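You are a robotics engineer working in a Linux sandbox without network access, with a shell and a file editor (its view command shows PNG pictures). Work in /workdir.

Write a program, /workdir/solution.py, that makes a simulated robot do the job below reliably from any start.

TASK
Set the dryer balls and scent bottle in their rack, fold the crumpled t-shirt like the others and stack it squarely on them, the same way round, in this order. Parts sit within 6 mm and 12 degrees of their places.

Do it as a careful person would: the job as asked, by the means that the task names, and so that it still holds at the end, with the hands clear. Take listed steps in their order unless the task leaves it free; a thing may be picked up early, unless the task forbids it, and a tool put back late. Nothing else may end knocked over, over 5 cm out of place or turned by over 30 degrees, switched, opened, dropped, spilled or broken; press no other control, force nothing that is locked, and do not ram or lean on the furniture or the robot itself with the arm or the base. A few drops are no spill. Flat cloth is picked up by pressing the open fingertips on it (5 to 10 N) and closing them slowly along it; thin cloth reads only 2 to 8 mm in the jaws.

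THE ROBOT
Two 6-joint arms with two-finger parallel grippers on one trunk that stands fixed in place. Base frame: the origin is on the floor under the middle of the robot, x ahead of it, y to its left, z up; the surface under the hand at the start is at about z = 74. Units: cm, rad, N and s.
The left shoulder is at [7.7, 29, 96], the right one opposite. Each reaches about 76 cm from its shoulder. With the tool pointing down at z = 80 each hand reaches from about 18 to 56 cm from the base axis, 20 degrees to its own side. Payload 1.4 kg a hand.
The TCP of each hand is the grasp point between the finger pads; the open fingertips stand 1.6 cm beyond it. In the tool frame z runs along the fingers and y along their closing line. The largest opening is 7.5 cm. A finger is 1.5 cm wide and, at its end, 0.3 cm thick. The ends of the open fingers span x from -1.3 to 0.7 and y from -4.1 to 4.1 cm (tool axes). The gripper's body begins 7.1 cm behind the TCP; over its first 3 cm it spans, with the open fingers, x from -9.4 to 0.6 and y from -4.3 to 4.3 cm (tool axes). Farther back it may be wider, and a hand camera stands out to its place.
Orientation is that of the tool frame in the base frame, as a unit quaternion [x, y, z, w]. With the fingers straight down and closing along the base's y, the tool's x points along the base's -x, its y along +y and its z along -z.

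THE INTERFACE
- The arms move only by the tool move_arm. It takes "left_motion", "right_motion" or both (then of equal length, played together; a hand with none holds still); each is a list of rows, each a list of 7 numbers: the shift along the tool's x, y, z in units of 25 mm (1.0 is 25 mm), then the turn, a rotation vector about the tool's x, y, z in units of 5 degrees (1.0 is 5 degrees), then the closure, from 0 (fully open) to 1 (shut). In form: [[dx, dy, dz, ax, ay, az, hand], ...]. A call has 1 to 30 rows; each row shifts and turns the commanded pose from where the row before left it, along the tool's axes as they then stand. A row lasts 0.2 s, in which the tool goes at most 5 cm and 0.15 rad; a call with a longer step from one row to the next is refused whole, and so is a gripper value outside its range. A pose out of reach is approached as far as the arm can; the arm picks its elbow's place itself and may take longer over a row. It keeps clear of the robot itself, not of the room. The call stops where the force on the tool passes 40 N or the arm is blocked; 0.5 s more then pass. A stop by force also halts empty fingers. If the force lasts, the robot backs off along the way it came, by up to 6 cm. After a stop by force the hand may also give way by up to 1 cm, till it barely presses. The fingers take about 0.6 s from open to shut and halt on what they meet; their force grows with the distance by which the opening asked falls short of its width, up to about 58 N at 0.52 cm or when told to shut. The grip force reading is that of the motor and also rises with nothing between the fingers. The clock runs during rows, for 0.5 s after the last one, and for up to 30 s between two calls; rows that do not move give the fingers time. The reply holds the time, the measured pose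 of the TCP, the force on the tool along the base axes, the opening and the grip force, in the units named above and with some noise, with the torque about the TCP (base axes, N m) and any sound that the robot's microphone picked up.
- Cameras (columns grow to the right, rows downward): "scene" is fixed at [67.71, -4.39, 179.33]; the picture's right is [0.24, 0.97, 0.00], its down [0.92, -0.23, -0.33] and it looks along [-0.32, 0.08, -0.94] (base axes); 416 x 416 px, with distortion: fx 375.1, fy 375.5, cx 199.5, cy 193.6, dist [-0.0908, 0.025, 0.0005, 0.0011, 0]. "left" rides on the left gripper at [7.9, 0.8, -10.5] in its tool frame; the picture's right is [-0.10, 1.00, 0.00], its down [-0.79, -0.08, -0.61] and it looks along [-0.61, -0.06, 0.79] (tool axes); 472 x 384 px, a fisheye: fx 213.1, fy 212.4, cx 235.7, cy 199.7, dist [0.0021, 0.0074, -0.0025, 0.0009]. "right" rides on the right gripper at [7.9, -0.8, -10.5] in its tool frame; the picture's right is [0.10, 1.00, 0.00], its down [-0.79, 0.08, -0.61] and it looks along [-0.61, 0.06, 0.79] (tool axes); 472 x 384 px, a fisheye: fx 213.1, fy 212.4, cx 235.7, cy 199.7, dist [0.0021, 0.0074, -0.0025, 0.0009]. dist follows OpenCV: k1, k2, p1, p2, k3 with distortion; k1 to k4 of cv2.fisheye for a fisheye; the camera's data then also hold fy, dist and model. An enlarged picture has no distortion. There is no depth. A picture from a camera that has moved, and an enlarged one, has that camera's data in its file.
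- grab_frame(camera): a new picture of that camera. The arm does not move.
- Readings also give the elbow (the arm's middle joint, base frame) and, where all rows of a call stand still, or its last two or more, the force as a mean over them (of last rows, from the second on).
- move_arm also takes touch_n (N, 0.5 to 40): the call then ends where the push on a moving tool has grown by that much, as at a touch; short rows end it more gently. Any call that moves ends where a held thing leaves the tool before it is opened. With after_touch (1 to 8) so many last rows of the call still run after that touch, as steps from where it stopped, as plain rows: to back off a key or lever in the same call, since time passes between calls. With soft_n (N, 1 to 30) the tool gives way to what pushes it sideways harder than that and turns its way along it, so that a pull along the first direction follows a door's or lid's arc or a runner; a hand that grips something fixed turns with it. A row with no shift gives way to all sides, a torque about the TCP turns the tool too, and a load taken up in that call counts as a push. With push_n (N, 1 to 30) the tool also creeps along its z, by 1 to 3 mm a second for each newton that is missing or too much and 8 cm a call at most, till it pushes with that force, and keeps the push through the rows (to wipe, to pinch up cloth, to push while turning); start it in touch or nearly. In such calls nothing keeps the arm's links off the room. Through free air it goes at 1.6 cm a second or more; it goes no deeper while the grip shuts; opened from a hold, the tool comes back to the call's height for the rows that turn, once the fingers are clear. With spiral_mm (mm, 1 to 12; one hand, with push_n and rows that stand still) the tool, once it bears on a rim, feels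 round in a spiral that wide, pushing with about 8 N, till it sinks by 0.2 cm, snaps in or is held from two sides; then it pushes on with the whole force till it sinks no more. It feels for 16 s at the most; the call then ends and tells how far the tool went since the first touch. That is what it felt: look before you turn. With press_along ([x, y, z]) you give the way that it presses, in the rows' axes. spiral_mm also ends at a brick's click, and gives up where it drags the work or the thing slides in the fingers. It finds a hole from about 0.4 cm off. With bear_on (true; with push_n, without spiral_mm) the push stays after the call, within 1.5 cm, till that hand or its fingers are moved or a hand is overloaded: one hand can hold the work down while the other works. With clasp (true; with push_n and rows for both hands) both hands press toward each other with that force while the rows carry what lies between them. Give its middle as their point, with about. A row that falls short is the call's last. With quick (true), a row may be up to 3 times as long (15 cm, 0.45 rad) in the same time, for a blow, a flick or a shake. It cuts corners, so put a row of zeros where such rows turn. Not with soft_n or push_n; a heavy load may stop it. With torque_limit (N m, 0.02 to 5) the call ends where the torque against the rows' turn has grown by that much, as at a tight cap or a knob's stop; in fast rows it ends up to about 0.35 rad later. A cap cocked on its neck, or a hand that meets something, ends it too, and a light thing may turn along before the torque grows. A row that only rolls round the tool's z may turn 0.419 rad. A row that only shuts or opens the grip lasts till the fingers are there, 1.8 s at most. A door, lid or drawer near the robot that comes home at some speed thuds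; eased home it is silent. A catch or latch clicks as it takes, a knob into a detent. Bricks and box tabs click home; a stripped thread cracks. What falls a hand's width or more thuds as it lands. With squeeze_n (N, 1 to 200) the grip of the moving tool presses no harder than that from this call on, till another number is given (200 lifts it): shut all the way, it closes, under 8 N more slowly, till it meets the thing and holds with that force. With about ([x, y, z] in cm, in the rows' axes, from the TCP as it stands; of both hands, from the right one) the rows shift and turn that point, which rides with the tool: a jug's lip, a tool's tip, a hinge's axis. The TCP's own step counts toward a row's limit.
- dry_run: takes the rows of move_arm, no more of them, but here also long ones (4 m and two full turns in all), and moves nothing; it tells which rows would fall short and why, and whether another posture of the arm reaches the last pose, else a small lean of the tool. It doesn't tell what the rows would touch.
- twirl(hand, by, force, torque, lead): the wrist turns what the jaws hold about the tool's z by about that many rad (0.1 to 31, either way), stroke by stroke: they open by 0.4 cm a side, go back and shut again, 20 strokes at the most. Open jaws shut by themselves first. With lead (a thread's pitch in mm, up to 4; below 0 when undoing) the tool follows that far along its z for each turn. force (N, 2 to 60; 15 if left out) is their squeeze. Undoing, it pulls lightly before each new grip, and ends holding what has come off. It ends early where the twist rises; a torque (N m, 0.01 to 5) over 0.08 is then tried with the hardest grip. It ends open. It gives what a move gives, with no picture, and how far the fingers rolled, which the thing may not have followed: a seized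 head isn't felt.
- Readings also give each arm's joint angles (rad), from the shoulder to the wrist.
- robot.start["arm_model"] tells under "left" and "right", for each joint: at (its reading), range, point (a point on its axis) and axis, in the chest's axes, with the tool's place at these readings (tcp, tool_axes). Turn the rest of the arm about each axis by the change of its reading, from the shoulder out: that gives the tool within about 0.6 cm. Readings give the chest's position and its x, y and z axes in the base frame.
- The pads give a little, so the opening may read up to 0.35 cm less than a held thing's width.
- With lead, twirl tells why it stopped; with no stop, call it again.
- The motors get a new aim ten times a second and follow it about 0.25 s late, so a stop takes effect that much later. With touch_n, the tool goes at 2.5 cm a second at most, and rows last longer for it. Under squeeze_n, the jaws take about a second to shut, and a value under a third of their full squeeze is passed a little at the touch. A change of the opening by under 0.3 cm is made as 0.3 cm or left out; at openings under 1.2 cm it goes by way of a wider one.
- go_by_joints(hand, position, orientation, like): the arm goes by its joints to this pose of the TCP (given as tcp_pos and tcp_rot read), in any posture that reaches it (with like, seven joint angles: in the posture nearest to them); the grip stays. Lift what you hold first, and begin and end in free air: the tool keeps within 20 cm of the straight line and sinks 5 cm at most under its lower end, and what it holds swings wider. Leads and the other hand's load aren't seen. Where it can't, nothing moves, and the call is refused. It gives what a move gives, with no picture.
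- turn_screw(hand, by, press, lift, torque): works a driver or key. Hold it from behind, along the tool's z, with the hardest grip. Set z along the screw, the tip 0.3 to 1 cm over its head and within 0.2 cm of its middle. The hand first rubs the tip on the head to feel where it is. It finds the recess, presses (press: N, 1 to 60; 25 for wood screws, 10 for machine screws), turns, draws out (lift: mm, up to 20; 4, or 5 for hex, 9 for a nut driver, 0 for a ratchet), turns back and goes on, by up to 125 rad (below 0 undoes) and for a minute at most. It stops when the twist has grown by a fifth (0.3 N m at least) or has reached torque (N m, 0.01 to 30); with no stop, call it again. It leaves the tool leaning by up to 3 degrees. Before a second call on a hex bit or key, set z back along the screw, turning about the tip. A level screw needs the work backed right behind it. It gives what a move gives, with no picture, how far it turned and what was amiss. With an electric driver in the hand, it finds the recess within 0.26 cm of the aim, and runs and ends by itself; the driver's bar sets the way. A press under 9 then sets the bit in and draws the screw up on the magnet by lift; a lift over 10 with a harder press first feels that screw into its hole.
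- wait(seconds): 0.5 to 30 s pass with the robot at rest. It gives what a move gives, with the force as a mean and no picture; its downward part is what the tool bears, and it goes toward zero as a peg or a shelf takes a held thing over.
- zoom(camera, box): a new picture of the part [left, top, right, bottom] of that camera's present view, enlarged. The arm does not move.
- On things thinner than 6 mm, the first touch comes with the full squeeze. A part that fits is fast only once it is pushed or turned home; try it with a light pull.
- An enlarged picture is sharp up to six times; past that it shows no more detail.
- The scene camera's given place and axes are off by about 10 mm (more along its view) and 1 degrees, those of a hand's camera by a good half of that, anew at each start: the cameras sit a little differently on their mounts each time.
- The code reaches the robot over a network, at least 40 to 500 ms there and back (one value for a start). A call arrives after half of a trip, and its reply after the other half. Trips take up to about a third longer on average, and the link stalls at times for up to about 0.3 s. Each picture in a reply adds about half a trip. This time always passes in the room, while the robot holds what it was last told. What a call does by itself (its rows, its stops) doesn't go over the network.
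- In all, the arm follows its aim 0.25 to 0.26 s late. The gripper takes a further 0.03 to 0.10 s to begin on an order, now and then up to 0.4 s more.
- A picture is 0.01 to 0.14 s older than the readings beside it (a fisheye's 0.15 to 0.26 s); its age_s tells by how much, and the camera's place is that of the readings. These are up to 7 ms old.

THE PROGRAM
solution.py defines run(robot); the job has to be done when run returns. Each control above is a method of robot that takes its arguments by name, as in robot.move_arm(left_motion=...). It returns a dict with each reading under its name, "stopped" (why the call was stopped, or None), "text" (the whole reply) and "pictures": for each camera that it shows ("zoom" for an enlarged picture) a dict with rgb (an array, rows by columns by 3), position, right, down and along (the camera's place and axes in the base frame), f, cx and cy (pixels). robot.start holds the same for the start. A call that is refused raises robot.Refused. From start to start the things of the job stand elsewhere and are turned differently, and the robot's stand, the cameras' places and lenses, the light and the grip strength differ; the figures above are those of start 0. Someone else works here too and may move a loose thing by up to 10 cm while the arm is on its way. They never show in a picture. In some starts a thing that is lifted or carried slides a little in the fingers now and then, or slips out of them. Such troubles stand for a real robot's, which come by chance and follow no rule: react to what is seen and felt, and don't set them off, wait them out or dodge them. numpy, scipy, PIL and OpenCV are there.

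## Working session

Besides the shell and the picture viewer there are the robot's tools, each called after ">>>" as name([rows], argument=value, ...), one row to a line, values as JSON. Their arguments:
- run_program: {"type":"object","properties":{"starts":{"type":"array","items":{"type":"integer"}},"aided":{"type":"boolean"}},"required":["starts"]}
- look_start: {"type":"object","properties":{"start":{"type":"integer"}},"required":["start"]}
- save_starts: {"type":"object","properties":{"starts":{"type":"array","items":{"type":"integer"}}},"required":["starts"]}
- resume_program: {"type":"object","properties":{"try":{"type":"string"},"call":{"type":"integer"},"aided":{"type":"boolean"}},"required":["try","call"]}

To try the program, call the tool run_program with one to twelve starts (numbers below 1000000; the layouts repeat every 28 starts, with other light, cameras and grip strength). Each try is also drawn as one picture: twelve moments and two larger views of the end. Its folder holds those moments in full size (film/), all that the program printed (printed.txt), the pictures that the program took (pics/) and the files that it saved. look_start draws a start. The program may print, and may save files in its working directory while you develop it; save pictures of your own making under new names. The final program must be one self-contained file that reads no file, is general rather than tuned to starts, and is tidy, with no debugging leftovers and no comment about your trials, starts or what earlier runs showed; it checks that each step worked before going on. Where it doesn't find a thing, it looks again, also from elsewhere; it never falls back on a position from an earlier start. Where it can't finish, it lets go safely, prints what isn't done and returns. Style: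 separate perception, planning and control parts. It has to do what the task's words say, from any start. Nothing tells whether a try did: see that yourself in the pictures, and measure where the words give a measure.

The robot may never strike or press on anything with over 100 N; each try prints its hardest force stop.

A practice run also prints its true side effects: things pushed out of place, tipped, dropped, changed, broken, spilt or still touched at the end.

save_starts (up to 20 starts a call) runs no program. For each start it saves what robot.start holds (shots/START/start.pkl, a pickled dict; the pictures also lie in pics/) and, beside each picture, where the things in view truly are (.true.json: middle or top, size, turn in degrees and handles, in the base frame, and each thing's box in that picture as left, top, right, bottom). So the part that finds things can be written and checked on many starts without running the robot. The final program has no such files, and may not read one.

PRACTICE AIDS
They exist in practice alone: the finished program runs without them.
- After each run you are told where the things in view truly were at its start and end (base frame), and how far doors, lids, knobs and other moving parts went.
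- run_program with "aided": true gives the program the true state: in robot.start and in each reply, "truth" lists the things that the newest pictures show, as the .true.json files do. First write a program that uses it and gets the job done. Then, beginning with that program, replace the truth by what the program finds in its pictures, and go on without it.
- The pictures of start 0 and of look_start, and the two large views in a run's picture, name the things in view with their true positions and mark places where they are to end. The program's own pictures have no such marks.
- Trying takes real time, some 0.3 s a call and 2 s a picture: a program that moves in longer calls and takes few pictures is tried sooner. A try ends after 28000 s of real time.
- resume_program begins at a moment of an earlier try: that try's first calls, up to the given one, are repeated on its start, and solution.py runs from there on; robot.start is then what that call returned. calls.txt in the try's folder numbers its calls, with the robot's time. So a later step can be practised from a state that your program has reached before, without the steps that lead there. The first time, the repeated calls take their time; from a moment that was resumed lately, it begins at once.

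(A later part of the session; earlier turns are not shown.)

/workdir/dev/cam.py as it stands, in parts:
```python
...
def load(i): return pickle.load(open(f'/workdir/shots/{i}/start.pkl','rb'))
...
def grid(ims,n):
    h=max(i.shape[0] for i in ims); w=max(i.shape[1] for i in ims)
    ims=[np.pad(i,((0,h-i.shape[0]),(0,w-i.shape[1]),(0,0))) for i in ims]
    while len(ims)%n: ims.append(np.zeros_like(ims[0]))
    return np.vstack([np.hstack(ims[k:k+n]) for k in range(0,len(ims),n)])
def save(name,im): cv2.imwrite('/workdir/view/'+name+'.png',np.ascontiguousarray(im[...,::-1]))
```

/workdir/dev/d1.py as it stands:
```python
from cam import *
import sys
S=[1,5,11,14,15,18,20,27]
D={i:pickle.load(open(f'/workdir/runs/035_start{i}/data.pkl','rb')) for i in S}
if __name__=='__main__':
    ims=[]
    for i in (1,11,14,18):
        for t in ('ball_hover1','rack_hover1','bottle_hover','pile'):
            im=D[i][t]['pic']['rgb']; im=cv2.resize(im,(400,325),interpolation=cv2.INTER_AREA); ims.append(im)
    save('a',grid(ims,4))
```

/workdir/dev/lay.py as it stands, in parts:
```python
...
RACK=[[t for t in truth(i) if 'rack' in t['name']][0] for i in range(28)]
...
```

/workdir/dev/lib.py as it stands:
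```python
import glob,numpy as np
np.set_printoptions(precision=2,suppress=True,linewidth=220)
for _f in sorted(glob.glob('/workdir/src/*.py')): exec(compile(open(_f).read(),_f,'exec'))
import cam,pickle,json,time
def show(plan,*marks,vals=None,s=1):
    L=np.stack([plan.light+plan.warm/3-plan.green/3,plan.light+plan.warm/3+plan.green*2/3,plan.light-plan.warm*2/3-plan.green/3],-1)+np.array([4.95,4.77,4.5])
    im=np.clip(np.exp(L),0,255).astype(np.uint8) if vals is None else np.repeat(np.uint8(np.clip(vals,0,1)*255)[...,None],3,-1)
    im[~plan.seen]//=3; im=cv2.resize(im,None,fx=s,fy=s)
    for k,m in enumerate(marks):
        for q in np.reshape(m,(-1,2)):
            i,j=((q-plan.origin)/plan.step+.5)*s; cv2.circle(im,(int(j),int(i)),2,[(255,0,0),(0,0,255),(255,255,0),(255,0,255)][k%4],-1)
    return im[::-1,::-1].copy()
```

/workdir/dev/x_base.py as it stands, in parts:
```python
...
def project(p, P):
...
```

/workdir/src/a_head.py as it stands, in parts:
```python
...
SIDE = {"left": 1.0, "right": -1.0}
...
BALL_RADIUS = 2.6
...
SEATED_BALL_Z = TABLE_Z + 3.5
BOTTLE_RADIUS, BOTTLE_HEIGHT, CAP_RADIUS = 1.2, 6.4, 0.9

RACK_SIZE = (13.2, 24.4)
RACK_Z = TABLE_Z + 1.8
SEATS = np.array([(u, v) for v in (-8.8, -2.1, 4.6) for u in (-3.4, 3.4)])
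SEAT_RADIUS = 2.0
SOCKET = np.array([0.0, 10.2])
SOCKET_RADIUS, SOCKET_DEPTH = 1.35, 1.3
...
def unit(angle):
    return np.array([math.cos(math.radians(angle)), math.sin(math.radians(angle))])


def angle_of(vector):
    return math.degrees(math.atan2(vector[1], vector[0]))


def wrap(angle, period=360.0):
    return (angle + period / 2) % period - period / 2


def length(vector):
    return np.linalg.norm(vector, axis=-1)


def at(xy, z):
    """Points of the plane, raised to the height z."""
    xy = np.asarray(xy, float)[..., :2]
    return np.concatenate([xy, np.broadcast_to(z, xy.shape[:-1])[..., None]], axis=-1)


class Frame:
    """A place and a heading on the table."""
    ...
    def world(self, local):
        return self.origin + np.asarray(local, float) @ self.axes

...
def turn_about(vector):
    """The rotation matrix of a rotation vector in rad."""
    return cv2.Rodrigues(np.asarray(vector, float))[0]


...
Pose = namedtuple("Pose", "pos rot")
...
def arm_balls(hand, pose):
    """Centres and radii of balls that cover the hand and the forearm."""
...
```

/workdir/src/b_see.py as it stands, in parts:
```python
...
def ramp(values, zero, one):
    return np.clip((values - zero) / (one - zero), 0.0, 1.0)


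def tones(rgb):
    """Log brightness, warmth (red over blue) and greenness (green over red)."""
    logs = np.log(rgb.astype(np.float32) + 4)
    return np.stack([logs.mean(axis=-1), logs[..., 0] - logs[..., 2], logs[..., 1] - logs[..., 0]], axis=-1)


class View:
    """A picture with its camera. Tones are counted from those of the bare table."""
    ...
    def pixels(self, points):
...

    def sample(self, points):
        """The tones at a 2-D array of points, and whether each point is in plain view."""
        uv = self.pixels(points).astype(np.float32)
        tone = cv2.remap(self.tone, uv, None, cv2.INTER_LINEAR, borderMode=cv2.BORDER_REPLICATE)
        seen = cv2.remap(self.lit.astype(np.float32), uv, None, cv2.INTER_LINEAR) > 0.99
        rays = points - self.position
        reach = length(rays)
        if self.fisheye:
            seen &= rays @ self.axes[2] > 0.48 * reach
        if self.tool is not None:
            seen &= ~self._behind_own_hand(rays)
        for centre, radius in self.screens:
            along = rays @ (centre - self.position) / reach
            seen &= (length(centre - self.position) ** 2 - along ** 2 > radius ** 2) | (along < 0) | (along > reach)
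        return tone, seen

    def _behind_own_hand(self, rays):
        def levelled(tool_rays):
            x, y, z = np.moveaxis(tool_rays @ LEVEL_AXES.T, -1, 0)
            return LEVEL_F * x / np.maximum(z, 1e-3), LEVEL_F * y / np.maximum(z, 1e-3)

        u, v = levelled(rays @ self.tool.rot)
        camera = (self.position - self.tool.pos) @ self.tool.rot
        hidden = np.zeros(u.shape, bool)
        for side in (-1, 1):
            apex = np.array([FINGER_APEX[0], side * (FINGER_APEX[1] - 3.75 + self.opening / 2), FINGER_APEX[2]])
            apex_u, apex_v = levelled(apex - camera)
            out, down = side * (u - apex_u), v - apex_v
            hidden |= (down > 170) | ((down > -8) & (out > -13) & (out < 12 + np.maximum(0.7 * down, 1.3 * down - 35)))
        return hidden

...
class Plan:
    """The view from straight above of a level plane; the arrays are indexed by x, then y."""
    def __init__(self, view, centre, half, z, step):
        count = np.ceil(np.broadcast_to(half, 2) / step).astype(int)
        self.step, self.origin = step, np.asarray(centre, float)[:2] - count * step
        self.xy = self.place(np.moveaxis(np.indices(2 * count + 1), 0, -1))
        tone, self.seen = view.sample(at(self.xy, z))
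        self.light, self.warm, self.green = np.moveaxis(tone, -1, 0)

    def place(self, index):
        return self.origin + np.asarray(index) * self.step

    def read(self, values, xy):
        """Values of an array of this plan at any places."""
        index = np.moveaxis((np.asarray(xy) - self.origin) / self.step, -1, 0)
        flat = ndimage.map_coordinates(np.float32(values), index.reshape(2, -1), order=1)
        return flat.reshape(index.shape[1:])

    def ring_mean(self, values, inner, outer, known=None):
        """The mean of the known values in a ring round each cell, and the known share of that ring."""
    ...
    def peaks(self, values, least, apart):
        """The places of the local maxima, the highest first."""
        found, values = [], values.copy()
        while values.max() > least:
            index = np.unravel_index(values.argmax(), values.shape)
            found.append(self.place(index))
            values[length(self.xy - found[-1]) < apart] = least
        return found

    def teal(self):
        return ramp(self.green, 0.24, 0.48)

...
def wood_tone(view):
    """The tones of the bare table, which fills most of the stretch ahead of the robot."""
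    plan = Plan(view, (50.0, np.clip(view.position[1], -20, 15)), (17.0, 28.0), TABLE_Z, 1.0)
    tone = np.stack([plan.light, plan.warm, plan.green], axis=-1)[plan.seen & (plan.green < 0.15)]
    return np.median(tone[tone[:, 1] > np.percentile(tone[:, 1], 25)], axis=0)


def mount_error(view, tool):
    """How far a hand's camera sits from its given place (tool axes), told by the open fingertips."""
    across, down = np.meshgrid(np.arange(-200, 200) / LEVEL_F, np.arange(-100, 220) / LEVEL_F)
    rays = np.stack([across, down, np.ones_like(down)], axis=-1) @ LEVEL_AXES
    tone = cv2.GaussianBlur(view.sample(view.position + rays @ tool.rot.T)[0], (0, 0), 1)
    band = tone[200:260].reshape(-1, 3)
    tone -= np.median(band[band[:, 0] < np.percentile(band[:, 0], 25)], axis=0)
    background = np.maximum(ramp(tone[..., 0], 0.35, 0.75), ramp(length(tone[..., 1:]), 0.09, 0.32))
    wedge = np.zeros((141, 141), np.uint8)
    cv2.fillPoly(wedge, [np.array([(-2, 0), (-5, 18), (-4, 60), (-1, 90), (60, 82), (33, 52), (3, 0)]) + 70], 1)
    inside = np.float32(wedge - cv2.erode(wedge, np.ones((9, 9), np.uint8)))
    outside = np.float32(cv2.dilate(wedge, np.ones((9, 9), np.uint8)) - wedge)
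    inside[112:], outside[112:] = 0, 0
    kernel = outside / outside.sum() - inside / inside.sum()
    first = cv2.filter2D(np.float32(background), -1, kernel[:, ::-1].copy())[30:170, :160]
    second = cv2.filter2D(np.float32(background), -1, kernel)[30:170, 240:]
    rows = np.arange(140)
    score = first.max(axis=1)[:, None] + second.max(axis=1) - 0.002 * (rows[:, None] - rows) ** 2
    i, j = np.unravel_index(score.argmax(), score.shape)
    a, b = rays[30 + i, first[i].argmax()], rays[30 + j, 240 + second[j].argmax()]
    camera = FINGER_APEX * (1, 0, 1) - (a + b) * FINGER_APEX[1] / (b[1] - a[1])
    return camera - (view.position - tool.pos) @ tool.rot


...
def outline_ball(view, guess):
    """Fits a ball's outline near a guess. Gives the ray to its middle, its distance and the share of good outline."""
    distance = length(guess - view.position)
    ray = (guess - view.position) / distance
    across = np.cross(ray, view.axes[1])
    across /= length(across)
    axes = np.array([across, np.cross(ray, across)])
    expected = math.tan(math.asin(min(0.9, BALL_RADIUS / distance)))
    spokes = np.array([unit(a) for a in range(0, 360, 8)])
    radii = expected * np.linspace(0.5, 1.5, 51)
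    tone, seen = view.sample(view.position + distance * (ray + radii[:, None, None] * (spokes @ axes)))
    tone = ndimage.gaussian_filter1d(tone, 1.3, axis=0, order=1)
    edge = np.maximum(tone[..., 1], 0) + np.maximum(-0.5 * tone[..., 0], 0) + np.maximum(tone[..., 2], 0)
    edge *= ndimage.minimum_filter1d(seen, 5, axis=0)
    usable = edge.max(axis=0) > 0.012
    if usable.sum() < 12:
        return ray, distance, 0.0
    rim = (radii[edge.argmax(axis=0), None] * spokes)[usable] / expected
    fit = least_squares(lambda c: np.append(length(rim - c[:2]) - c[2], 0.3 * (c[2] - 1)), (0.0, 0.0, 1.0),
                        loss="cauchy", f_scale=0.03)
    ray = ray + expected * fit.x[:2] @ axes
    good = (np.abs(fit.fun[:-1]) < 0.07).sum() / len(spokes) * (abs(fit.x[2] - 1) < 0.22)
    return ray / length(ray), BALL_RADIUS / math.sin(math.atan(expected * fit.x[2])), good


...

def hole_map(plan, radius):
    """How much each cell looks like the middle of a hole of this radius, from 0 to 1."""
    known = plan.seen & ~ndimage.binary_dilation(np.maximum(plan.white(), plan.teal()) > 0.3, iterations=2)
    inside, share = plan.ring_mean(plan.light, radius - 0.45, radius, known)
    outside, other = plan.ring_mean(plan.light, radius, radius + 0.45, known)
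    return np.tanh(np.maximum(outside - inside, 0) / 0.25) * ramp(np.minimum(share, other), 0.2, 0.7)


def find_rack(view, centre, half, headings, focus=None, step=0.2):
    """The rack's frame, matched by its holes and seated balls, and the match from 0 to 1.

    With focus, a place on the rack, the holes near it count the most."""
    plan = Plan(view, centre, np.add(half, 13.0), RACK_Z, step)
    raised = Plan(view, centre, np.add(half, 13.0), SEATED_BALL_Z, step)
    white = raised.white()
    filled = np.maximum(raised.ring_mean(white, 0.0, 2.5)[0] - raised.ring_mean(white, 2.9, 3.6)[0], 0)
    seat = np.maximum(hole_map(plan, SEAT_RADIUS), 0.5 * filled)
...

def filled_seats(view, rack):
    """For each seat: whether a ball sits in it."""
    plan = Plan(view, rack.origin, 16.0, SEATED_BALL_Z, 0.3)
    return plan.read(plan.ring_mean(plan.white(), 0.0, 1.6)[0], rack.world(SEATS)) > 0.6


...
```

```bash
cd /workdir; python3 - <<'E'
import re
s=open('src/b_see.py').read()
a=s.index('def find_rack('); b=s.index('def filled_seats(')
s=s[:a]+'''def border(size, count):
    """Points spread evenly along the sides of a rectangle round the origin."""
    steps = np.linspace(-0.8, 0.8, count)
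    return np.array([p for s in steps for p in ((s, 1), (s, -1), (1, s), (-1, s))]) * np.array(size) / 2


def find_rack(view, centre, half, headings, focus=None, step=0.2):
    """The rack's frame, matched by its holes, its seated balls and its outline, and the match from 0 to 1.

    With focus, a place on the rack, the holes near it count the most."""
    plan = Plan(view, centre, np.add(half, 17.0), RACK_Z, step)
    raised = Plan(view, centre, np.add(half, 17.0), SEATED_BALL_Z, step)
    white = raised.white()
    filled = np.maximum(raised.ring_mean(white, 0.0, 2.5)[0] - raised.ring_mean(white, 2.9, 3.6)[0], 0)
    seat = np.maximum(hole_map(plan, SEAT_RADIUS), 0.5 * filled)
    maps, spots = [seat] * len(SEATS) + [hole_map(plan, SOCKET_RADIUS)], np.vstack([SEATS, SOCKET])
    shade = np.float32(np.where(plan.seen & (plan.white() < 0.3), ramp(plan.light, -0.05, -0.22), 0.5))
    terms = [(cv2.GaussianBlur(np.float32(values), (0, 0), 0.3 / step) / 10, spot) for values, spot in zip(maps, spots)]
    for margin, values in ((-1.6, 0.015 * shade), (3.6, -0.015 * shade)):
        terms += [(values, spot) for spot in border(np.add(RACK_SIZE, margin), 5)]
    rim = int(17.0 / step)
    size, match, frame = np.array(seat.shape) - 2 * rim, -1.0, None
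    for heading in headings:
        shifts = rim + np.round(Frame((0, 0), heading).world([spot for _, spot in terms]) / step).astype(int)
        total = sum(values[i:i + size[0], j:j + size[1]] for (values, _), (i, j) in zip(terms, shifts))
        if total.max() > match:
            match, frame = float(total.max()), Frame(plan.place(np.add(peak_index(total), rim)), heading)
    weights = np.ones(len(spots)) if focus is None else 1 / (1 + (length(spots - focus) / 3.5) ** 2)
    nudges = np.moveaxis(np.mgrid[-1:1.01:0.05, -1:1.01:0.05], 0, -1)
    fits = []
    for heading in frame.heading + np.arange(-2.0, 2.1, 0.5):
        places = Frame(frame.origin, heading).world(spots)
        total = sum(w * plan.read(values, place + nudges) for w, values, place in zip(weights, maps, places))
        fits.append((total.max(), Frame(frame.origin + nudges[peak_index(total)], heading)))
    return max(fits, key=first)[1], match


'''+s[b:]
s=s.replace("index = np.unravel_index(values.argmax(), values.shape)\n            found.append(self.place(index))","found.append(self.place(peak_index(values)))")
s=s.replace("i, j = np.unravel_index(score.argmax(), score.shape)","i, j = peak_index(score)")
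s=s.replace("first = cv2.filter2D","one = cv2.filter2D").replace("second = cv2.filter2D","two = cv2.filter2D").replace("first.max(axis=1)[:, None] + second.max(axis=1)","one.max(axis=1)[:, None] + two.max(axis=1)").replace("first[i].argmax()","one[i].argmax()").replace("second[j].argmax()","two[j].argmax()")
s=s.replace('''def tones(rgb):''','''def peak_index(values):
    return np.unravel_index(values.argmax(), values.shape)


def tones(rgb):''')
open('src/b_see.py','w').write(s)
s=open('src/a_head.py').read()
s=s.replace('''def at(xy, z):''','''def first(items):
    return items[0]


def at(xy, z):''')
open('src/a_head.py','w').write(s)
E
cd dev; cat > t6.py <<'E'
from lib import *
from d1 import D,S
from lay import RACK
out=[]
for i in range(32):
    s=cam.load(i); p=s['pictures']['scene']; t0=time.time(); v=View(p,wood_tone(View(p)))
    for h in SIDE: v.screens+=list(zip(*arm_balls(h,Pose(np.array(s[h+'_tcp_pos']),Rotation.from_quat(s[h+'_tcp_rot']).as_matrix()))))
    f,m=find_rack(v,(48,5),(26,48),range(0,360,3),step=.3); r=RACK[i%28]
    out.append('%d:%.0f/%.0f/%.2f'%(i,length(f.origin-r['centre'][:2]),wrap(f.heading-r['yaw']),m))
print(*out,time.time()-t0)
for i in S:
    d=D[i]; s=cam.load(i); h='left'; r=RACK[i]
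    tool=Pose(np.array(s[h+'_tcp_pos']),Rotation.from_quat(s[h+'_tcp_rot']).as_matrix())
    v=View(s['pictures'][h]); ME=mount_error(v,tool); W=wood_tone(v); out=[]
    v=View(d['rackzoom']['pic'],wood_tone(View(s['pictures']['scene']))); f,m=find_rack(v,r['centre'],5,range(0,360,3)); out.append('zoom %.1f %.2f |'%(wrap(f.heading-r['yaw']),m))
    for k in ('rack_hover0','rack_after0','rack_hover1','rack_after1'):
        e=d[k]; tool=Pose(*e['pose'][h]); v=View(e['pic'],W); v.position=v.position+tool.rot@ME-(0,0,.35); v.tool=tool; v.opening=e['opening'][h] if isinstance(e['opening'],dict) else e['opening']
        if 'hover' in k: v.screens=[(tool.pos+tool.rot@(0,0,.3),3.)]
        F=Frame(r['centre'],r['yaw']); seat=SEATS[length(F.world(SEATS)-tool.pos[:2]).argmin()]; t0=time.time()
        f,m=find_rack(v,r['centre'],12,r['yaw']+np.arange(-30,31,3),focus=seat)
        out.append('%s %.0f %.2f |'%(f.world(seat)-F.world(seat),wrap(f.heading-r['yaw']),m))
    print(i,*out,'%.1f'%(time.time()-t0))
E
python3 t6.py
```

```text
0:1/-2/0.52 1:2/1/0.38 2:1/-1/0.56 3:1/1/0.47 4:8/178/0.33 5:1/0/0.34 6:2/0/0.60 7:1/-1/0.47 8:2/-1/0.52 9:2/0/0.54 10:2/-1/0.63 11:0/0/0.30 12:2/2/0.51 13:2/0/0.51 14:2/-2/0.54 15:2/-0/0.59 16:2/0/0.58 17:3/1/0.54 18:2/-1/0.50 19:1/-2/0.61 20:1/-0/0.42 21:1/0/0.62 22:1/-1/0.58 23:2/0/0.57 24:1/-1/0.37 25:0/0/0.59 26:2/-0/0.48 27:2/-1/0.46 28:1/-0/0.60 29:2/0/0.56 30:2/0/0.56 31:3/-1/0.55 0.2858893871307373
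1 zoom 0.5 0.51 | [-0.38  0.04] -1 0.29 | [-0.18  0.19] -1 0.26 | [-0.99 -0.14] -1 0.31 | [0.01 0.14] -2 0.29 | 0.1
5 zoom 0.5 0.37 | [ 0.18 -1.05] 2 0.36 | [-0.12 -1.25] 2 0.27 | [-0.02 -0.42] 2 0.41 | [ 0.53 -0.99] -1 0.40 | 0.1
11 zoom 0.5 0.35 | [-2.13  2.07] -20 0.24 | [-1.55  0.07] -16 0.24 | [ 5.16 -2.5 ] -1 0.31 | [-1.02  0.5 ] -2 0.29 | 0.1
14 zoom -0.5 0.60 | [0.57 0.32] 0 0.37 | [0.46 0.3 ] 2 0.31 | [6.85 0.71] 1 0.31 | [7.42 0.54] 2 0.30 | 0.1
15 zoom -0.5 0.64 | [-1.16  0.12] 4 0.31 | [-0.86 -0.03] 5 0.30 | [-0.91 -0.05] 4 0.37 | [-0.62 -0.34] 6 0.44 | 0.1
18 zoom -0.5 0.61 | [-0.37  0.22] 4 0.30 | [-1.9  -0.76] -16 0.19 | [-0.38  0.27] 4 0.36 | [0.   0.29] 2 0.33 | 0.1
20 zoom -0.5 0.29 | [-0.6   0.55] 0 0.31 | [-0.01  0.54] 1 0.30 | [-0.56  0.7 ] 4 0.20 | [-0.6   0.23] 2 0.36 | 0.1
27 zoom -0.5 0.35 | [-0.05 -0.37] -2 0.38 | [ 0.53 -0.39] -0 0.35 | [ 0.04 -0.38] -2 0.35 | [ 0.24 -0.19] -1 0.42 | 0.1
```

```bash
cd /workdir; python3 - <<'E'
s=open('src/b_see.py').read()
a=s.index('def hole_map('); b=s.index('def border(')
s=s[:a]+'''def hole_map(plan, radius):
    """How much each cell looks like the middle of a hole of this radius, from 0 to 1."""
    known = ndimage.binary_erosion(plan.seen & (np.maximum(plan.white(), plan.teal()) < 0.3), iterations=2)
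    slope = np.array(np.gradient(cv2.GaussianBlur(plan.light, (0, 0), 0.12 / plan.step), plan.step))
    slope *= known / np.sqrt((slope ** 2).sum(axis=0) + 0.15 ** 2)
    reach = int((radius + 0.8) / plan.step)
    spokes = plan.step * np.mgrid[-reach:reach + 1, -reach:reach + 1]
    far = np.maximum(np.hypot(*spokes), 1e-6)
    ring = np.exp(-0.5 * ((far - radius) / 0.16) ** 2)
    kernels = np.float32(spokes / far * ring / ring.sum())
    return np.maximum(sum(cv2.filter2D(np.float32(s), -1, kernel) for s, kernel in zip(slope, kernels)), 0)


'''+s[b:]
s=s.replace("(0, 0), 0.3 / step) / 10, spot)","(0, 0), 0.25 / step) / 7, spot)").replace("0.015 * shade","0.01 * shade").replace("0.5 * filled","0.4 * filled")
open('src/b_see.py','w').write(s)
E
cd dev; python3 t6.py; cat > t7.py <<'E'
from lib import *
from d1 import D,S
from lay import RACK
ims=[]
for i,k in ((11,'rackzoom'),(11,'rack_hover1'),(14,'rack_hover1'),(18,'rack_after0')):
    d=D[i]; s=cam.load(i); h='left'; r=RACK[i]; e=d[k]
    tool=Pose(np.array(s[h+'_tcp_pos']),Rotation.from_quat(s[h+'_tcp_rot']).as_matrix())
    v=View(s['pictures'][h]); ME=mount_error(v,tool); W=wood_tone(v)
    if k=='rackzoom': v=View(e['pic'],wood_tone(View(s['pictures']['scene'])))
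    else:
        tool=Pose(*e['pose'][h]); v=View(e['pic'],W); v.position=v.position+tool.rot@ME-(0,0,.35); v.tool=tool; v.opening=e['opening'][h] if isinstance(e['opening'],dict) else e['opening']
        if 'hover' in k: v.screens=[(tool.pos+tool.rot@(0,0,.3),3.)]
    pl=Plan(v,r['centre'],17,RACK_Z,.2); F=Frame(r['centre'],r['yaw'])
    ims.append(np.vstack([show(pl,F.world(SEATS),F.world(SOCKET),s=2),show(pl,vals=hole_map(pl,2.)*1.3,s=2)]))
cam.save('a',cam.grid(ims,4))
E
python3 t7.py
```

```text
0:1/-2/0.66 1:2/0/0.46 2:1/-0/0.59 3:1/0/0.51 4:7/178/0.36 5:1/0/0.33 6:2/0/0.69 7:1/-1/0.72 8:1/-1/0.56 9:2/0/0.69 10:2/-1/0.68 11:0/0/0.34 12:2/2/0.67 13:2/0/0.62 14:3/-2/0.71 15:2/0/0.77 16:2/-0/0.65 17:3/0/0.56 18:2/-1/0.69 19:1/-2/0.60 20:1/-0/0.50 21:1/0/0.64 22:1/-1/0.59 23:2/0/0.67 24:1/-0/0.37 25:0/0/0.83 26:2/-0/0.64 27:2/-2/0.56 28:1/-0/0.79 29:2/0/0.77 30:2/0/0.67 31:3/-1/0.78 0.2605104446411133
1 zoom 0.5 0.38 | [-0.51 -0.09] -2 0.24 | [-0.07 -0.35] -4 0.21 | [7.17 0.31] 5 0.28 | [0.25 0.15] 0 0.29 | 0.1
5 zoom 0.5 0.31 | [ 0.02 -0.87] 0 0.32 | [ 2.03 -0.48] 20 0.26 | [-0.02 -0.59] 2 0.34 | [ 0.62 -0.97] -2 0.39 | 0.1
11 zoom -177.0 0.26 | [-2.47  1.87] -19 0.25 | [-0.75  1.06] -12 0.25 | [ 4.9  -2.94] -4 0.30 | [-2.37  1.44] -16 0.27 | 0.1
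14 zoom -1.0 0.54 | [0.38 0.35] 1 0.32 | [0.46 0.3 ] 2 0.26 | [6.93 0.58] 0 0.28 | [7.4  0.46] 1 0.26 | 0.1
15 zoom -0.5 0.62 | [-0.94 -0.  ] 4 0.25 | [-0.83 -0.1 ] 6 0.29 | [-0.86 -0.05] 4 0.32 | [-0.62 -0.34] 6 0.42 | 0.1
18 zoom -0.5 0.54 | [-0.56  0.45] 3 0.22 | [-0.21  0.12] 2 0.16 | [-0.39  0.28] 4 0.26 | [0.03 0.26] 3 0.27 | 0.1
20 zoom -1.0 0.23 | [-0.61  0.56] -2 0.28 | [-0.06  0.54] 1 0.28 | [3.23 4.89] 23 0.19 | [-0.63  0.32] 1 0.30 | 0.1
27 zoom -1.0 0.29 | [ 0.05 -0.37] -2 0.29 | [ 0.53 -0.42] -2 0.32 | [-0.01 -0.38] -2 0.32 | [ 0.24 -0.18] -2 0.37 | 0.1
```

View /workdir/view/a.png

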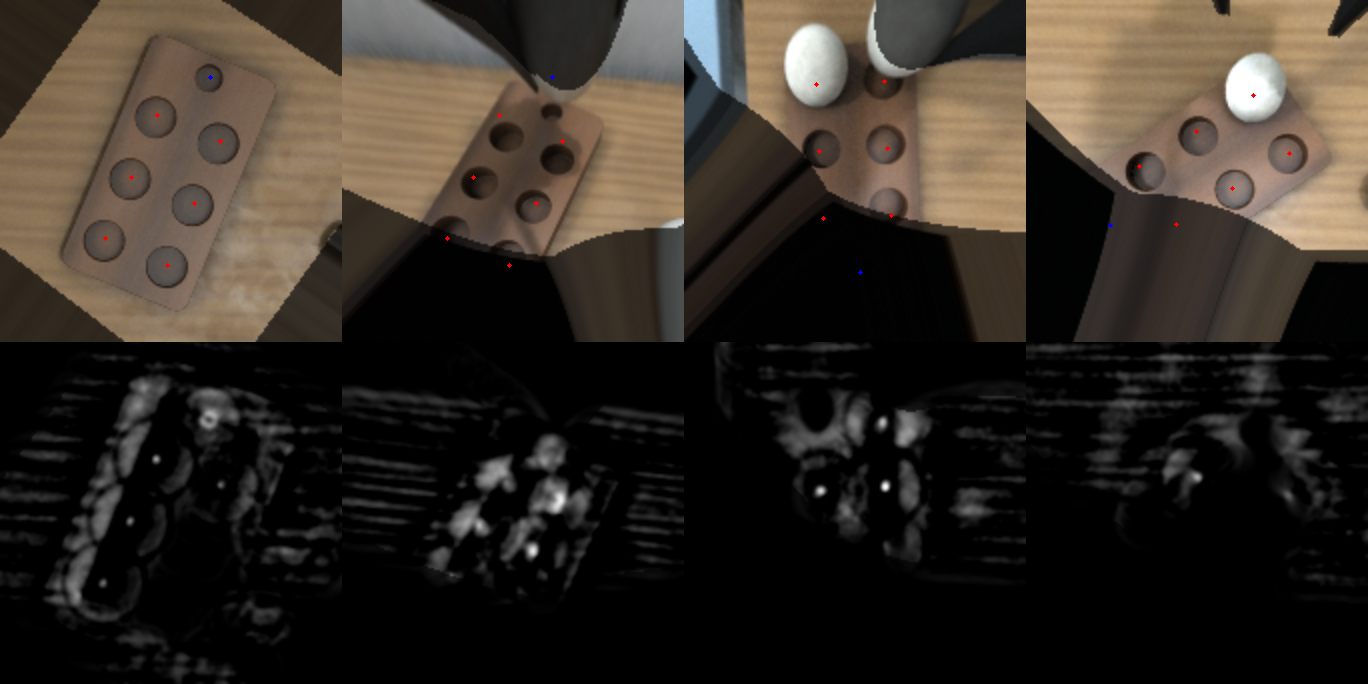

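```bash
cd /workdir/dev; cat > t8.py <<'E'
from lib import *
from d1 import D,S
ims=[]
for i in S:
    e=D[i]['bottle_hover']; b=[t for t in e['truth'] if 'bottle' in t['name']][0]; u=np.int32(cam.project(e['pic'],b['centre']))
    im=np.pad(e['pic']['rgb'],((60,60),(60,60),(0,0)))[u[1]+15:u[1]+105,u[0]+25:u[0]+95]; ims.append((255*(cv2.resize(im,None,fx=3,fy=3,interpolation=cv2.INTER_CUBIC)/255.)**.7).astype(np.uint8))
for i in S:
    for k in ('tile0','tile1','tile2','tile3'):
        e=D[i][k]; b=[t for t in e['truth'] if 'bottle' in t['name']]
        if b:
            u=np.int32(cam.project(e['pic'],b[0]['centre']))
            if (u>10).all() and (u<406).all():
                im=np.pad(e['pic']['rgb'],((60,60),(60,60),(0,0)))[u[1]+15:u[1]+105,u[0]+25:u[0]+95]; ims.append((255*(cv2.resize(im,None,fx=3,fy=3,interpolation=cv2.INTER_CUBIC)/255.)**.7).astype(np.uint8)); break
cam.save('a',cam.grid(ims,8))
E
python3 t8.py
```

```text
(no output)
```

View /workdir/view/a.png

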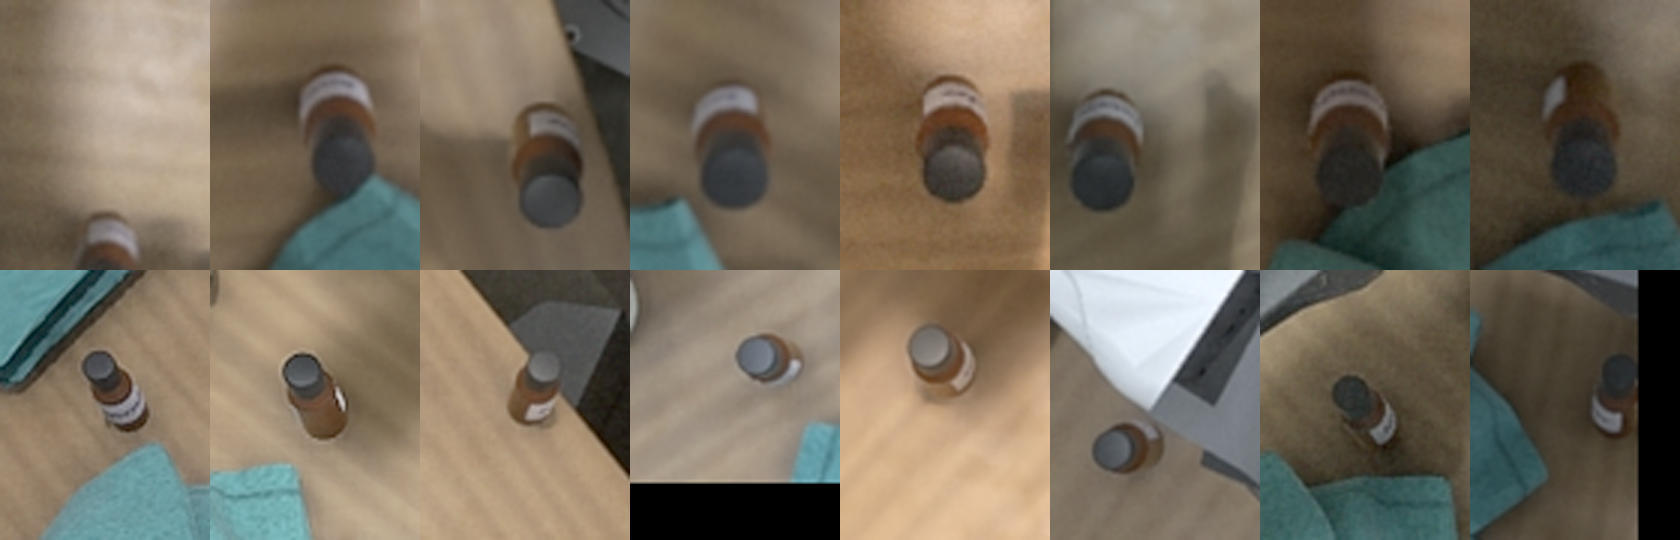

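```bash
cd /workdir; grep -n "right" runs/035_start1/log.txt | cut -c1-300 | head -8; sed -n 1,16p runs/035_start1/calls.txt | cut -c1-260; cat runs/035_start1/printed.txt | head -5; tail -42 runs/035_start1/solution.py | head -30
```

```text
2: t 1.2 right at [ 26.64 -25.64 102.28] err [ 2.64 10.36 -5.72] [-0.03  1.17 10.36] F [-0.1, 1.8, -2.7] open 7.49 0.1 ['row 3 (row 3: joint 4 at its end (1 is at the shoulder); short by 1.1 cm and 0.017 rad)'
3: t 5.1 right at [ 31.58 -44.98 103.2 ] err [-0.42  0.02  0.2 ] [ 0.51 -0.72 -0.53] F [0.0, -0.3, 0.4] open 7.49 0.1 
4: t 7.5 right at [ 55.67 -33.28  93.7 ] err [ 0.57 -1.08  8.7 ] [ 0.33 -5.67 -0.62] F [-10.0, 0.0, -3.8] open 7.49 0.1 ['row 7 (row 7: joint 4 at its end (1 is at the shoulder); short by 1.1 cm and 0.0 rad)']
5: t 8.7 right at [ 56.55 -33.16  92.03] err [ 32.55   2.84 -15.97] [ -2.18 -13.67  16.8 ] F [-8.8, -0.3, -5.0] open 7.49 0.0 ['row 1 (row 1: joint 4 at its end (1 is at the shoulder); short by 1.6 cm and 0.087 rad)'
1 1.2 s move_arm
2 1.4 s grab_frame
3 1.7 s grab_frame
4 1.9 s grab_frame
5 2.2 s zoom
6 2.4 s zoom
7 2.7 s zoom
8 3.0 s zoom
9 3.2 s zoom
10 5.1 s move_arm
11 5.2 s grab_frame
12 7.5 s move_arm
13 7.6 s grab_frame
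14 8.7 s move_arm
15 11.4 s move_arm
16 11.6 s grab_frame
    p=g.zoom(P,half); p=dict(p); p['position']=np.array(p['position'])+(*off,0)
    X,Y=np.meshgrid(np.arange(P[0]-half,P[0]+half,.2),np.arange(P[1]-half,P[1]+half,.2),indexing='ij')
    uv=project(p,np.stack([X,Y,np.full_like(X,74.4)],-1)).astype(np.float32)
    im=cv2.remap(p['rgb'],uv[...,0],uv[...,1],cv2.INTER_LINEAR).astype(float)
    m=cv2.morphologyEx((im[...,1]>1.25*im[...,0]+5).astype(np.uint8),cv2.MORPH_OPEN,np.ones((3,3)))
    n,L,S,C=cv2.connectedComponentsWithStats(m); m=L==1+np.argmax(S[1:,4])
    return np.stack([X[m],Y[m]],-1)
def run(robot):
    g=Rig(robot); D={}
    def snap(tag,cam,box=None):
        r=robot.zoom(camera=cam,box=box) if box else robot.grab_frame(camera=cam)
        D[tag]=dict(pic=r['pictures']['zoom' if box else cam],truth=r.get('truth'),pose={h:g.read(h) for h in SIGN},opening={h:g.r[h+'_opening'] for h in SIGN}); return r.get('truth')
    D['start']=robot.start
    g.move(**{h:[((24,SIGN[h]*36,108),pose(SIGN[h]*20),0)] for h in SIGN},step=4.5)
    T=snap('scene','scene'); snap('sl','left'); snap('sr','right')
    for k,(u,v) in enumerate(((0,0),(186,0),(0,186),(186,186))): snap('tile%d'%k,'scene',[u,v,u+230,v+230])
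    rack=[t for t in T if 'rack' in t['name']][0]; a=np.radians(rack['yaw'])
    ex,ey=np.array([np.cos(a),np.sin(a)]),np.array([-np.sin(a),np.cos(a)]); c=np.array(rack['centre'][:2])
    D['rackzoom']=dict(pic=g.zoom((*c,75.8),17),truth=T)
    holes=[c+ex*u+ey*v for v in (-8.8,-2.1,4.6) for u in (-3.4,3.4)]
    balls=[np.array(t['centre']) for t in T if 'dryer' in t['name']]
    bottle=[np.array(t['centre']) for t in T+D['sr']['truth'] if 'bottle' in t['name']][0]
    if rack['centre'][1]>34.5 and rack['centre'][0]>55:
        for yaw in (0,-90,60):
            for y in (-5,5,15,25,35,48):
                p,R=g.cmd['left']; S=pose(yaw+bearing('left',(25,y))*.5); rows=[[*(R.T@((36,y,77)-p)/2.5),*(Rotation.from_matrix(R.T@S).as_rotvec()/np.radians(5)),0]]+[[*(S.T@(-1,0,0)/2.5),0,0,0,0]]*28
                log('probe',yaw,y,robot.dry_run(left_motion=[[float(v) for v in r] for r in rows])['text'][:260].replace('\n',' '))
    g.move(right=[((32,-45,103),pose(-10,10,-20),0)],step=4.5); snap('pile','right')
    b=np.array([*bottle[:2],78]); R=auto('right',b,up=10)
    g.move(right=[(b+(0,0,14),R,0),(b+(0,0,7),R,0)],step=4.5); snap('bottle_hover','right')
```

```bash
cd /workdir; python3 - <<'E'
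s=open('src/b_see.py').read()
a=s.index('    def sample(self'); b=s.index('    def _behind_own_hand')
s=s[:a]+'''    def tone_at(self, points):
        """The tones at a 2-D array of points."""
        uv = self.pixels(points).astype(np.float32)
        return cv2.remap(self.tone, uv, None, cv2.INTER_LINEAR, borderMode=cv2.BORDER_REPLICATE)

    def sees(self, points):
        """Whether each point is in plain view."""
        uv = np.round(np.clip(self.pixels(points), -1, self.lit.shape[::-1])).astype(int)
        seen = np.pad(self.lit, (0, 1))[uv[..., 1], uv[..., 0]]
        rays = points - self.position
        reach = length(rays)
        if self.fisheye:
            seen &= rays @ self.axes[2] > 0.48 * reach
        if self.tool is not None:
            seen &= ~self._behind_own_hand(rays)
        for centre, radius in self.screens:
            along = rays @ (centre - self.position) / reach
            seen &= (length(centre - self.position) ** 2 - along ** 2 > radius ** 2) | (along < 0) | (along > reach)
        return seen

'''+s[b:]
s=s.replace('''        tone, self.seen = view.sample(at(self.xy, z))
        self.light, self.warm, self.green = np.moveaxis(tone, -1, 0)''','''        self.seen = view.sees(at(self.xy, z))
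        self.light, self.warm, self.green = np.moveaxis(view.tone_at(at(self.xy, z)), -1, 0)''')
s=s.replace("view.sample(view.position + rays @ tool.rot.T)[0]","view.tone_at(view.position + rays @ tool.rot.T)")
s=s.replace('''    tone, seen = view.sample(view.position + distance * (ray + radii[:, None, None] * (spokes @ axes)))
    tone = ndimage.gaussian_filter1d(tone, 1.3, axis=0, order=1)''','''    points = view.position + distance * (ray + radii[:, None, None] * (spokes @ axes))
    tone, seen = ndimage.gaussian_filter1d(view.tone_at(points), 1.3, axis=0, order=1), view.sees(points)''')
a=s.index('def hole_map('); b=s.index('def border(')
s=s[:a]+'''def hole_map(plan, radius):
    """How much each cell looks like the middle of a hole of this radius, from 0 to 1."""
    known = plan.seen & ~ndimage.binary_dilation(np.maximum(plan.white() * (plan.light > -0.1), plan.teal()) > 0.3, iterations=2)
    inside, share = plan.ring_mean(plan.light, radius - 0.45, radius, known)
    outside, other = plan.ring_mean(plan.light, radius, radius + 0.45, known)
    return np.tanh(np.maximum(outside - inside, 0) / 0.2) * ramp(np.minimum(share, other), 0.2, 0.7)


'''+s[b:]
a=s.index('def find_rack('); b=s.index('def filled_seats(')
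s=s[:a]+'''def find_rack(view, centre, half, headings, step=0.25):
    """The rack's frame, matched by its holes, its seated balls and its outline, and the match from 0 to 1."""
    plan = Plan(view, centre, np.add(half, 17.0), RACK_Z, step)
    raised = Plan(view, centre, np.add(half, 17.0), SEATED_BALL_Z, step)
    white = raised.white()
    filled = np.maximum(raised.ring_mean(white, 0.0, 2.5)[0] - raised.ring_mean(white, 2.9, 3.6)[0], 0)
    seat, socket = (cv2.GaussianBlur(np.float32(values), (0, 0), 0.3 / step) / 9 for values in (
        np.maximum(hole_map(plan, SEAT_RADIUS), 0.6 * filled), hole_map(plan, SOCKET_RADIUS)))
    shade = np.float32(np.where(plan.seen & (plan.white() < 0.5), ramp(plan.light, -0.05, -0.22), 0.5))
    terms = [(seat, spot) for spot in SEATS] + [(socket, SOCKET)]
    for margin, values in ((-1.6, 0.012 * shade), (3.6, -0.012 * shade)):
        terms += [(values, spot) for spot in border(np.add(RACK_SIZE, margin), 5)]
    rim = int(17.0 / step)
    size, fits = np.array(seat.shape) - 2 * rim, []
    for heading in headings:
        shifts = rim + np.round(Frame((0, 0), heading).world([spot for _, spot in terms]) / step).astype(int)
        total = sum(values[i:i + size[0], j:j + size[1]] for (values, _), (i, j) in zip(terms, shifts))
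        fits.append((float(total.max()), Frame(plan.place(np.add(peak_index(total), rim)), heading)))
    return max(fits, key=first)[::-1]


DARKER, WHITER, GREYER, UNLIKE = (7.0, 0.0, 0.0), (-1.5, 5.0, 0.0), (2.0, 4.0, 3.0), (0.0, 0.0, 0.0)


def edge(points, tangents, outward, cue):
    """Rows of point, tangent, outward direction and cue: how the inside differs in tone from the outside."""
    return np.stack(np.broadcast_arrays(*map(np.float64, (points, tangents, outward, cue))), axis=1)


def circle_edge(centre, radius, angles, cue, axes=np.eye(3)):
    spokes, tangents = (np.array([unit(a + turn) for a in angles]) @ axes[:2] for turn in (0, 90))
    return edge(centre + radius * spokes, tangents, spokes, cue)


def ball_edge(view, centre):
    axes = np.linalg.svd([centre - view.position])[2][1:]
    radius = BALL_RADIUS / math.sqrt(1 - (BALL_RADIUS / length(centre - view.position)) ** 2)
    return circle_edge(centre, radius, range(0, 360, 24), WHITER, axes)


def rack_edges(view, rack, filled):
    """The edges of the rack, with balls in the filled seats."""
    edges = [circle_edge(at(rack.world(SOCKET), RACK_Z), SOCKET_RADIUS, range(0, 360, 20), DARKER)]
    for place, full in zip(rack.world(SEATS), filled):
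        edges.append(ball_edge(view, at(place, SEATED_BALL_Z)) if full else
                     circle_edge(at(place, RACK_Z), SEAT_RADIUS, range(0, 360, 24), DARKER))
    rim = border(RACK_SIZE, 7)
    outward = np.trunc(rim / RACK_SIZE * 2.01) @ rack.axes
    edges.append(edge(at(rack.world(rim), RACK_Z), at(outward[:, ::-1] * (1, -1), 0), at(outward, 0), UNLIKE))
    return np.concatenate(edges)


def bottle_edges(view, foot):
    """The outline of an upright bottle."""
    up, away = np.array([0.0, 0.0, 1.0]), angle_of(foot - view.position)
    edges = [circle_edge(foot + BOTTLE_HEIGHT * up, CAP_RADIUS, away + np.arange(-90, 91, 15), GREYER),
             circle_edge(foot + CAP_FOOT * up, CAP_RADIUS, away + np.arange(130, 231, 25), GREYER),
             circle_edge(foot, BOTTLE_RADIUS, away + np.arange(120, 241, 20), UNLIKE)]
    for side in (at(unit(away - 90), 0), at(unit(away + 90), 0)):
        edges.append(edge(foot + CAP_RADIUS * side + np.outer((5.0, 5.5, 6.0), up), up, side, GREYER))
        edges.append(edge(foot + BOTTLE_RADIUS * side + np.outer(np.linspace(0.3, 3.5, 7), up), up, side, UNLIKE))
    return np.concatenate(edges)


def fit_edges(view, edges, pivot, spread):
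    """Fits a model's edges to the picture, by a shift and a turn (rad) about the pivot of the given spread.

    Gives where the pivot truly is, the turn as a matrix, and the match from 0 to 1."""
    points, tangents, outward, cues = np.moveaxis(edges, 1, 0)
    normals = np.cross(tangents, points - view.position)
    normals *= (np.sign((normals * outward).sum(axis=1)) / length(normals))[:, None]
    random = np.random.default_rng(0)
    best, scatter = np.zeros(6), np.diag(np.square(spread))
    for gap in (0.6, 0.5, 0.4, 0.3, 0.25, 0.2, 0.15, 0.15):
        seen = view.sees(pivot + best[:3] + (points - pivot) @ turn_about(best[3:]).T)
        if seen.sum() < 12:
            return pivot, np.eye(3), 0.0
        tries = random.multivariate_normal(best, scatter, 2500 if gap > 0.45 else 700)
        turns = Rotation.from_rotvec(tries[:, 3:]).as_matrix().transpose(0, 2, 1)
        inner, outer = (view.tone_at(pivot + tries[:, None, :3] + (points + side * normals - pivot)[seen] @ turns)
                        for side in (-gap, gap))
        contrast = np.where(cues[seen].any(axis=1), ((outer - inner) * cues[seen]).sum(axis=2),
                            3.0 * length(outer - inner))
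        match = np.tanh(contrast).mean(axis=1)
        order = np.argsort(0.006 * ((tries / spread) ** 2).sum(axis=1) - match)
        elite = tries[order[:30]]
        best, scatter = elite[:10].mean(axis=0), 1.6 * np.cov(elite.T)
    return pivot + best[:3], turn_about(best[3:]), float(match[order[0]])


'''+s[b:]
open('src/b_see.py','w').write(s)
s=open('src/a_head.py').read()
s=s.replace("BOTTLE_RADIUS, BOTTLE_HEIGHT, CAP_RADIUS = 1.2, 6.4, 0.9","BOTTLE_RADIUS, BOTTLE_HEIGHT = 1.2, 6.4\nCAP_RADIUS, CAP_FOOT = 0.9, 4.6")
open('src/a_head.py','w').write(s)
E
cd dev; cat >> lib.py <<'E'
def handview(i,e,h):
    s=cam.load(i); tool=Pose(np.array(s[h+'_tcp_pos']),Rotation.from_quat(s[h+'_tcp_rot']).as_matrix())
    v=View(s['pictures'][h]); ME=mount_error(v,tool); W=wood_tone(v)
    tool=Pose(*e['pose'][h]); v=View(e['pic'],W); v.position=v.position+tool.rot@ME; v.tool=tool; v.opening=e['opening'][h]
    return v
def draw(v,rgb,*sets,s=2,box=None):
    im=cv2.resize((255*(rgb/255.)**.75).astype(np.uint8),None,fx=s,fy=s,interpolation=cv2.INTER_CUBIC)
    for k,P in enumerate(sets):
        for u in v.pixels(P).reshape(-1,2):
            if np.abs(u).max()<2000: cv2.circle(im,tuple(np.int32((u+.5)*s)),1,[(0,255,0),(255,0,0),(0,0,255)][k],-1)
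    return im
E
cat > t6.py <<'E'
from lib import *
from d1 import D,S
from lay import RACK
out=[]; ims=[]; rng=np.random.default_rng(1)
for i in range(32):
    s=cam.load(i); p=s['pictures']['scene']; t0=time.time(); v=View(p,wood_tone(View(p)))
    for h in SIDE: v.screens+=list(zip(*arm_balls(h,Pose(np.array(s[h+'_tcp_pos']),Rotation.from_quat(s[h+'_tcp_rot']).as_matrix()))))
    f,m=find_rack(v,(48,5),(26,48),range(0,360,3),step=.3); r=RACK[i%28]
    out.append('%d:%.0f/%.0f/%.2f'%(i,length(f.origin-r['centre'][:2]),wrap(f.heading-r['yaw']),m))
print(*out,time.time()-t0)
for i in S:
    d=D[i]; s=cam.load(i); h='left'; r=RACK[i]; out=[]
    v=View(d['rackzoom']['pic'],wood_tone(View(s['pictures']['scene']))); f,m=find_rack(v,r['centre'],5,range(0,360,3)); out.append('zoom %.1f %.2f |'%(wrap(f.heading-r['yaw']),m))
    for k in ('rack_hover0','rack_hover1','rack_down1'):
        e=d[k]; v=handview(i,e,h); tool=v.tool; v.screens=[(tool.pos+tool.rot@(0,0,.3),3.)]
        F=Frame(r['centre'],r['yaw']); seat=SEATS[length(F.world(SEATS)-tool.pos[:2]).argmin()]; t0=time.time()
        B=np.array([t['centre'] for t in e['truth'] if 'dryer' in t['name']]); filled=[length(B-at(q,77.5)).min()<.6 and length(q-tool.pos[:2])>3 for q in F.world(SEATS)]
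        res=[]
        for n in range(2):
            G=Frame(F.origin+rng.normal(0,.9,2)*n,F.heading+n); E=rack_edges(v,G,filled); piv=at(G.world(seat),RACK_Z)
            p,R,m=fit_edges(v,E,piv,(1.2,1.2,.9,.06,.06,.06)); res.append(p-at(F.world(seat),RACK_Z))
        out.append('%s %s %s %.2f |'%(res[0].round(1),(res[1]-res[0]).round(1),np.degrees(Rotation.from_matrix(R).as_rotvec()).round(),m))
        if k=='rack_hover1': ims.append(cv2.resize(draw(v,e['pic']['rgb'],p+(E[:,0]-piv)@R.T)[:500,100:850],(450,300),interpolation=cv2.INTER_AREA))
    print(i,*out,'%.1f'%(time.time()-t0))
cam.save('a',cam.grid(ims,4))
E
python3 t6.py
```

```text
0:1/-1/0.60 1:2/0/0.53 2:1/0/0.64 3:1/0/0.53 4:7/-178/0.36 5:1/1/0.53 6:3/-2/0.67 7:1/-1/0.56 8:1/-3/0.58 9:2/-1/0.61 10:2/0/0.71 11:0/-1/0.38 12:2/1/0.61 13:2/0/0.58 14:3/-3/0.63 15:2/-1/0.68 16:2/1/0.65 17:3/0/0.59 18:2/-2/0.58 19:1/-1/0.68 20:1/0/0.56 21:2/2/0.70 22:1/0/0.66 23:2/-1/0.66 24:1/-1/0.42 25:0/0/0.69 26:2/-2/0.55 27:2/1/0.57 28:1/-1/0.68 29:2/0/0.64 30:2/0/0.64 31:3/-3/0.64 0.2972571849822998
1 zoom 0.0 0.60 | [ 0.6  0.4 -0.5] [-0. -0.  0.] [ 2. -2. -1.] 0.90 | [ 0.3  0.4 -0.9] [ 0.  0. -0.] [ 2. -0. -0.] 0.87 | [ 0.5  0.3 -0.8] [0.  0.  0.2] [ 2. -0. -1.] 0.89 | 0.3
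5 zoom 1.0 0.52 | [ 0.4 -1.2  0.2] [-0.  0.  0.] [-2. -3.  1.] 0.84 | [ 0.4 -1.1 -0.5] [-0.  0.  0.] [-2. -2. -0.] 0.89 | [ 0.2 -1.2 -0.6] [ 0. -0.  0.] [-2. -2. -0.] 0.94 | 0.4
11 zoom -1.0 0.43 | [ 0.1  0.4 -2. ] [ 0.  0. -0.] [ 2.  5. -2.] 0.92 | [ 0.5  0.7 -2. ] [ 0.  0. -0.] [ 3.  5. -2.] 0.95 | [ 0.5  0.4 -1.5] [ 0.  0. -0.] [ 1.  4. -2.] 0.94 | 0.2
14 zoom 0.0 0.69 | [0.7 0.3 0.3] [-0.  0.  0.] [-1. -4. -1.] 0.87 | [ 0.5 -0.   0.2] [-0.  0. -0.] [-0. -6.  1.] 0.84 | [ 0.4 -0.1 -0.7] [-0.   0.1  0.2] [ 3. -3.  1.] 0.77 | 0.4
15 zoom -1.0 0.71 | [-0.7 -0.2 -0.1] [-0. -0. -0.] [-4.  2.  4.] 0.79 | [-0.6 -0.3 -0.1] [-0.  0.  0.] [-2. -1.  4.] 0.74 | [-0.4 -0.1 -0.4] [0. 0. 0.] [-2.  1.  4.] 0.76 | 0.4
18 zoom 1.0 0.68 | [ 0.1  0.  -0.3] [-0.1 -0.   0. ] [-2. -1.  1.] 0.87 | [-0.   0.2 -0.8] [ 0.  -0.   0.2] [-1. -1.  1.] 0.85 | [ 0.1  0.2 -0.5] [ 0.   0.  -0.1] [ 1. -0.  1.] 0.93 | 0.3
20 zoom 0.0 0.35 | [-0.   0.6 -1. ] [0. 0. 0.] [ 2.  1. -1.] 0.83 | [-0.2  0.3 -1. ] [-0.   0.  -0.1] [-1.  1. -1.] 0.78 | [ 0.2  0.2 -0.6] [-0. -0.  0.] [-0.  3. -1.] 0.87 | 0.4
27 zoom 1.0 0.45 | [ 0.6 -0.1 -0.6] [ 0.   0.  -0.1] [-0. -3. -4.] 0.83 | [ 0.5 -0.2 -0.9] [-0.  -0.   0.1] [-1. -1. -3.] 0.83 | [ 0.3 -0.1 -0.6] [ 0.   0.  -0.1] [-0.  1. -4.] 0.83 | 0.4
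```

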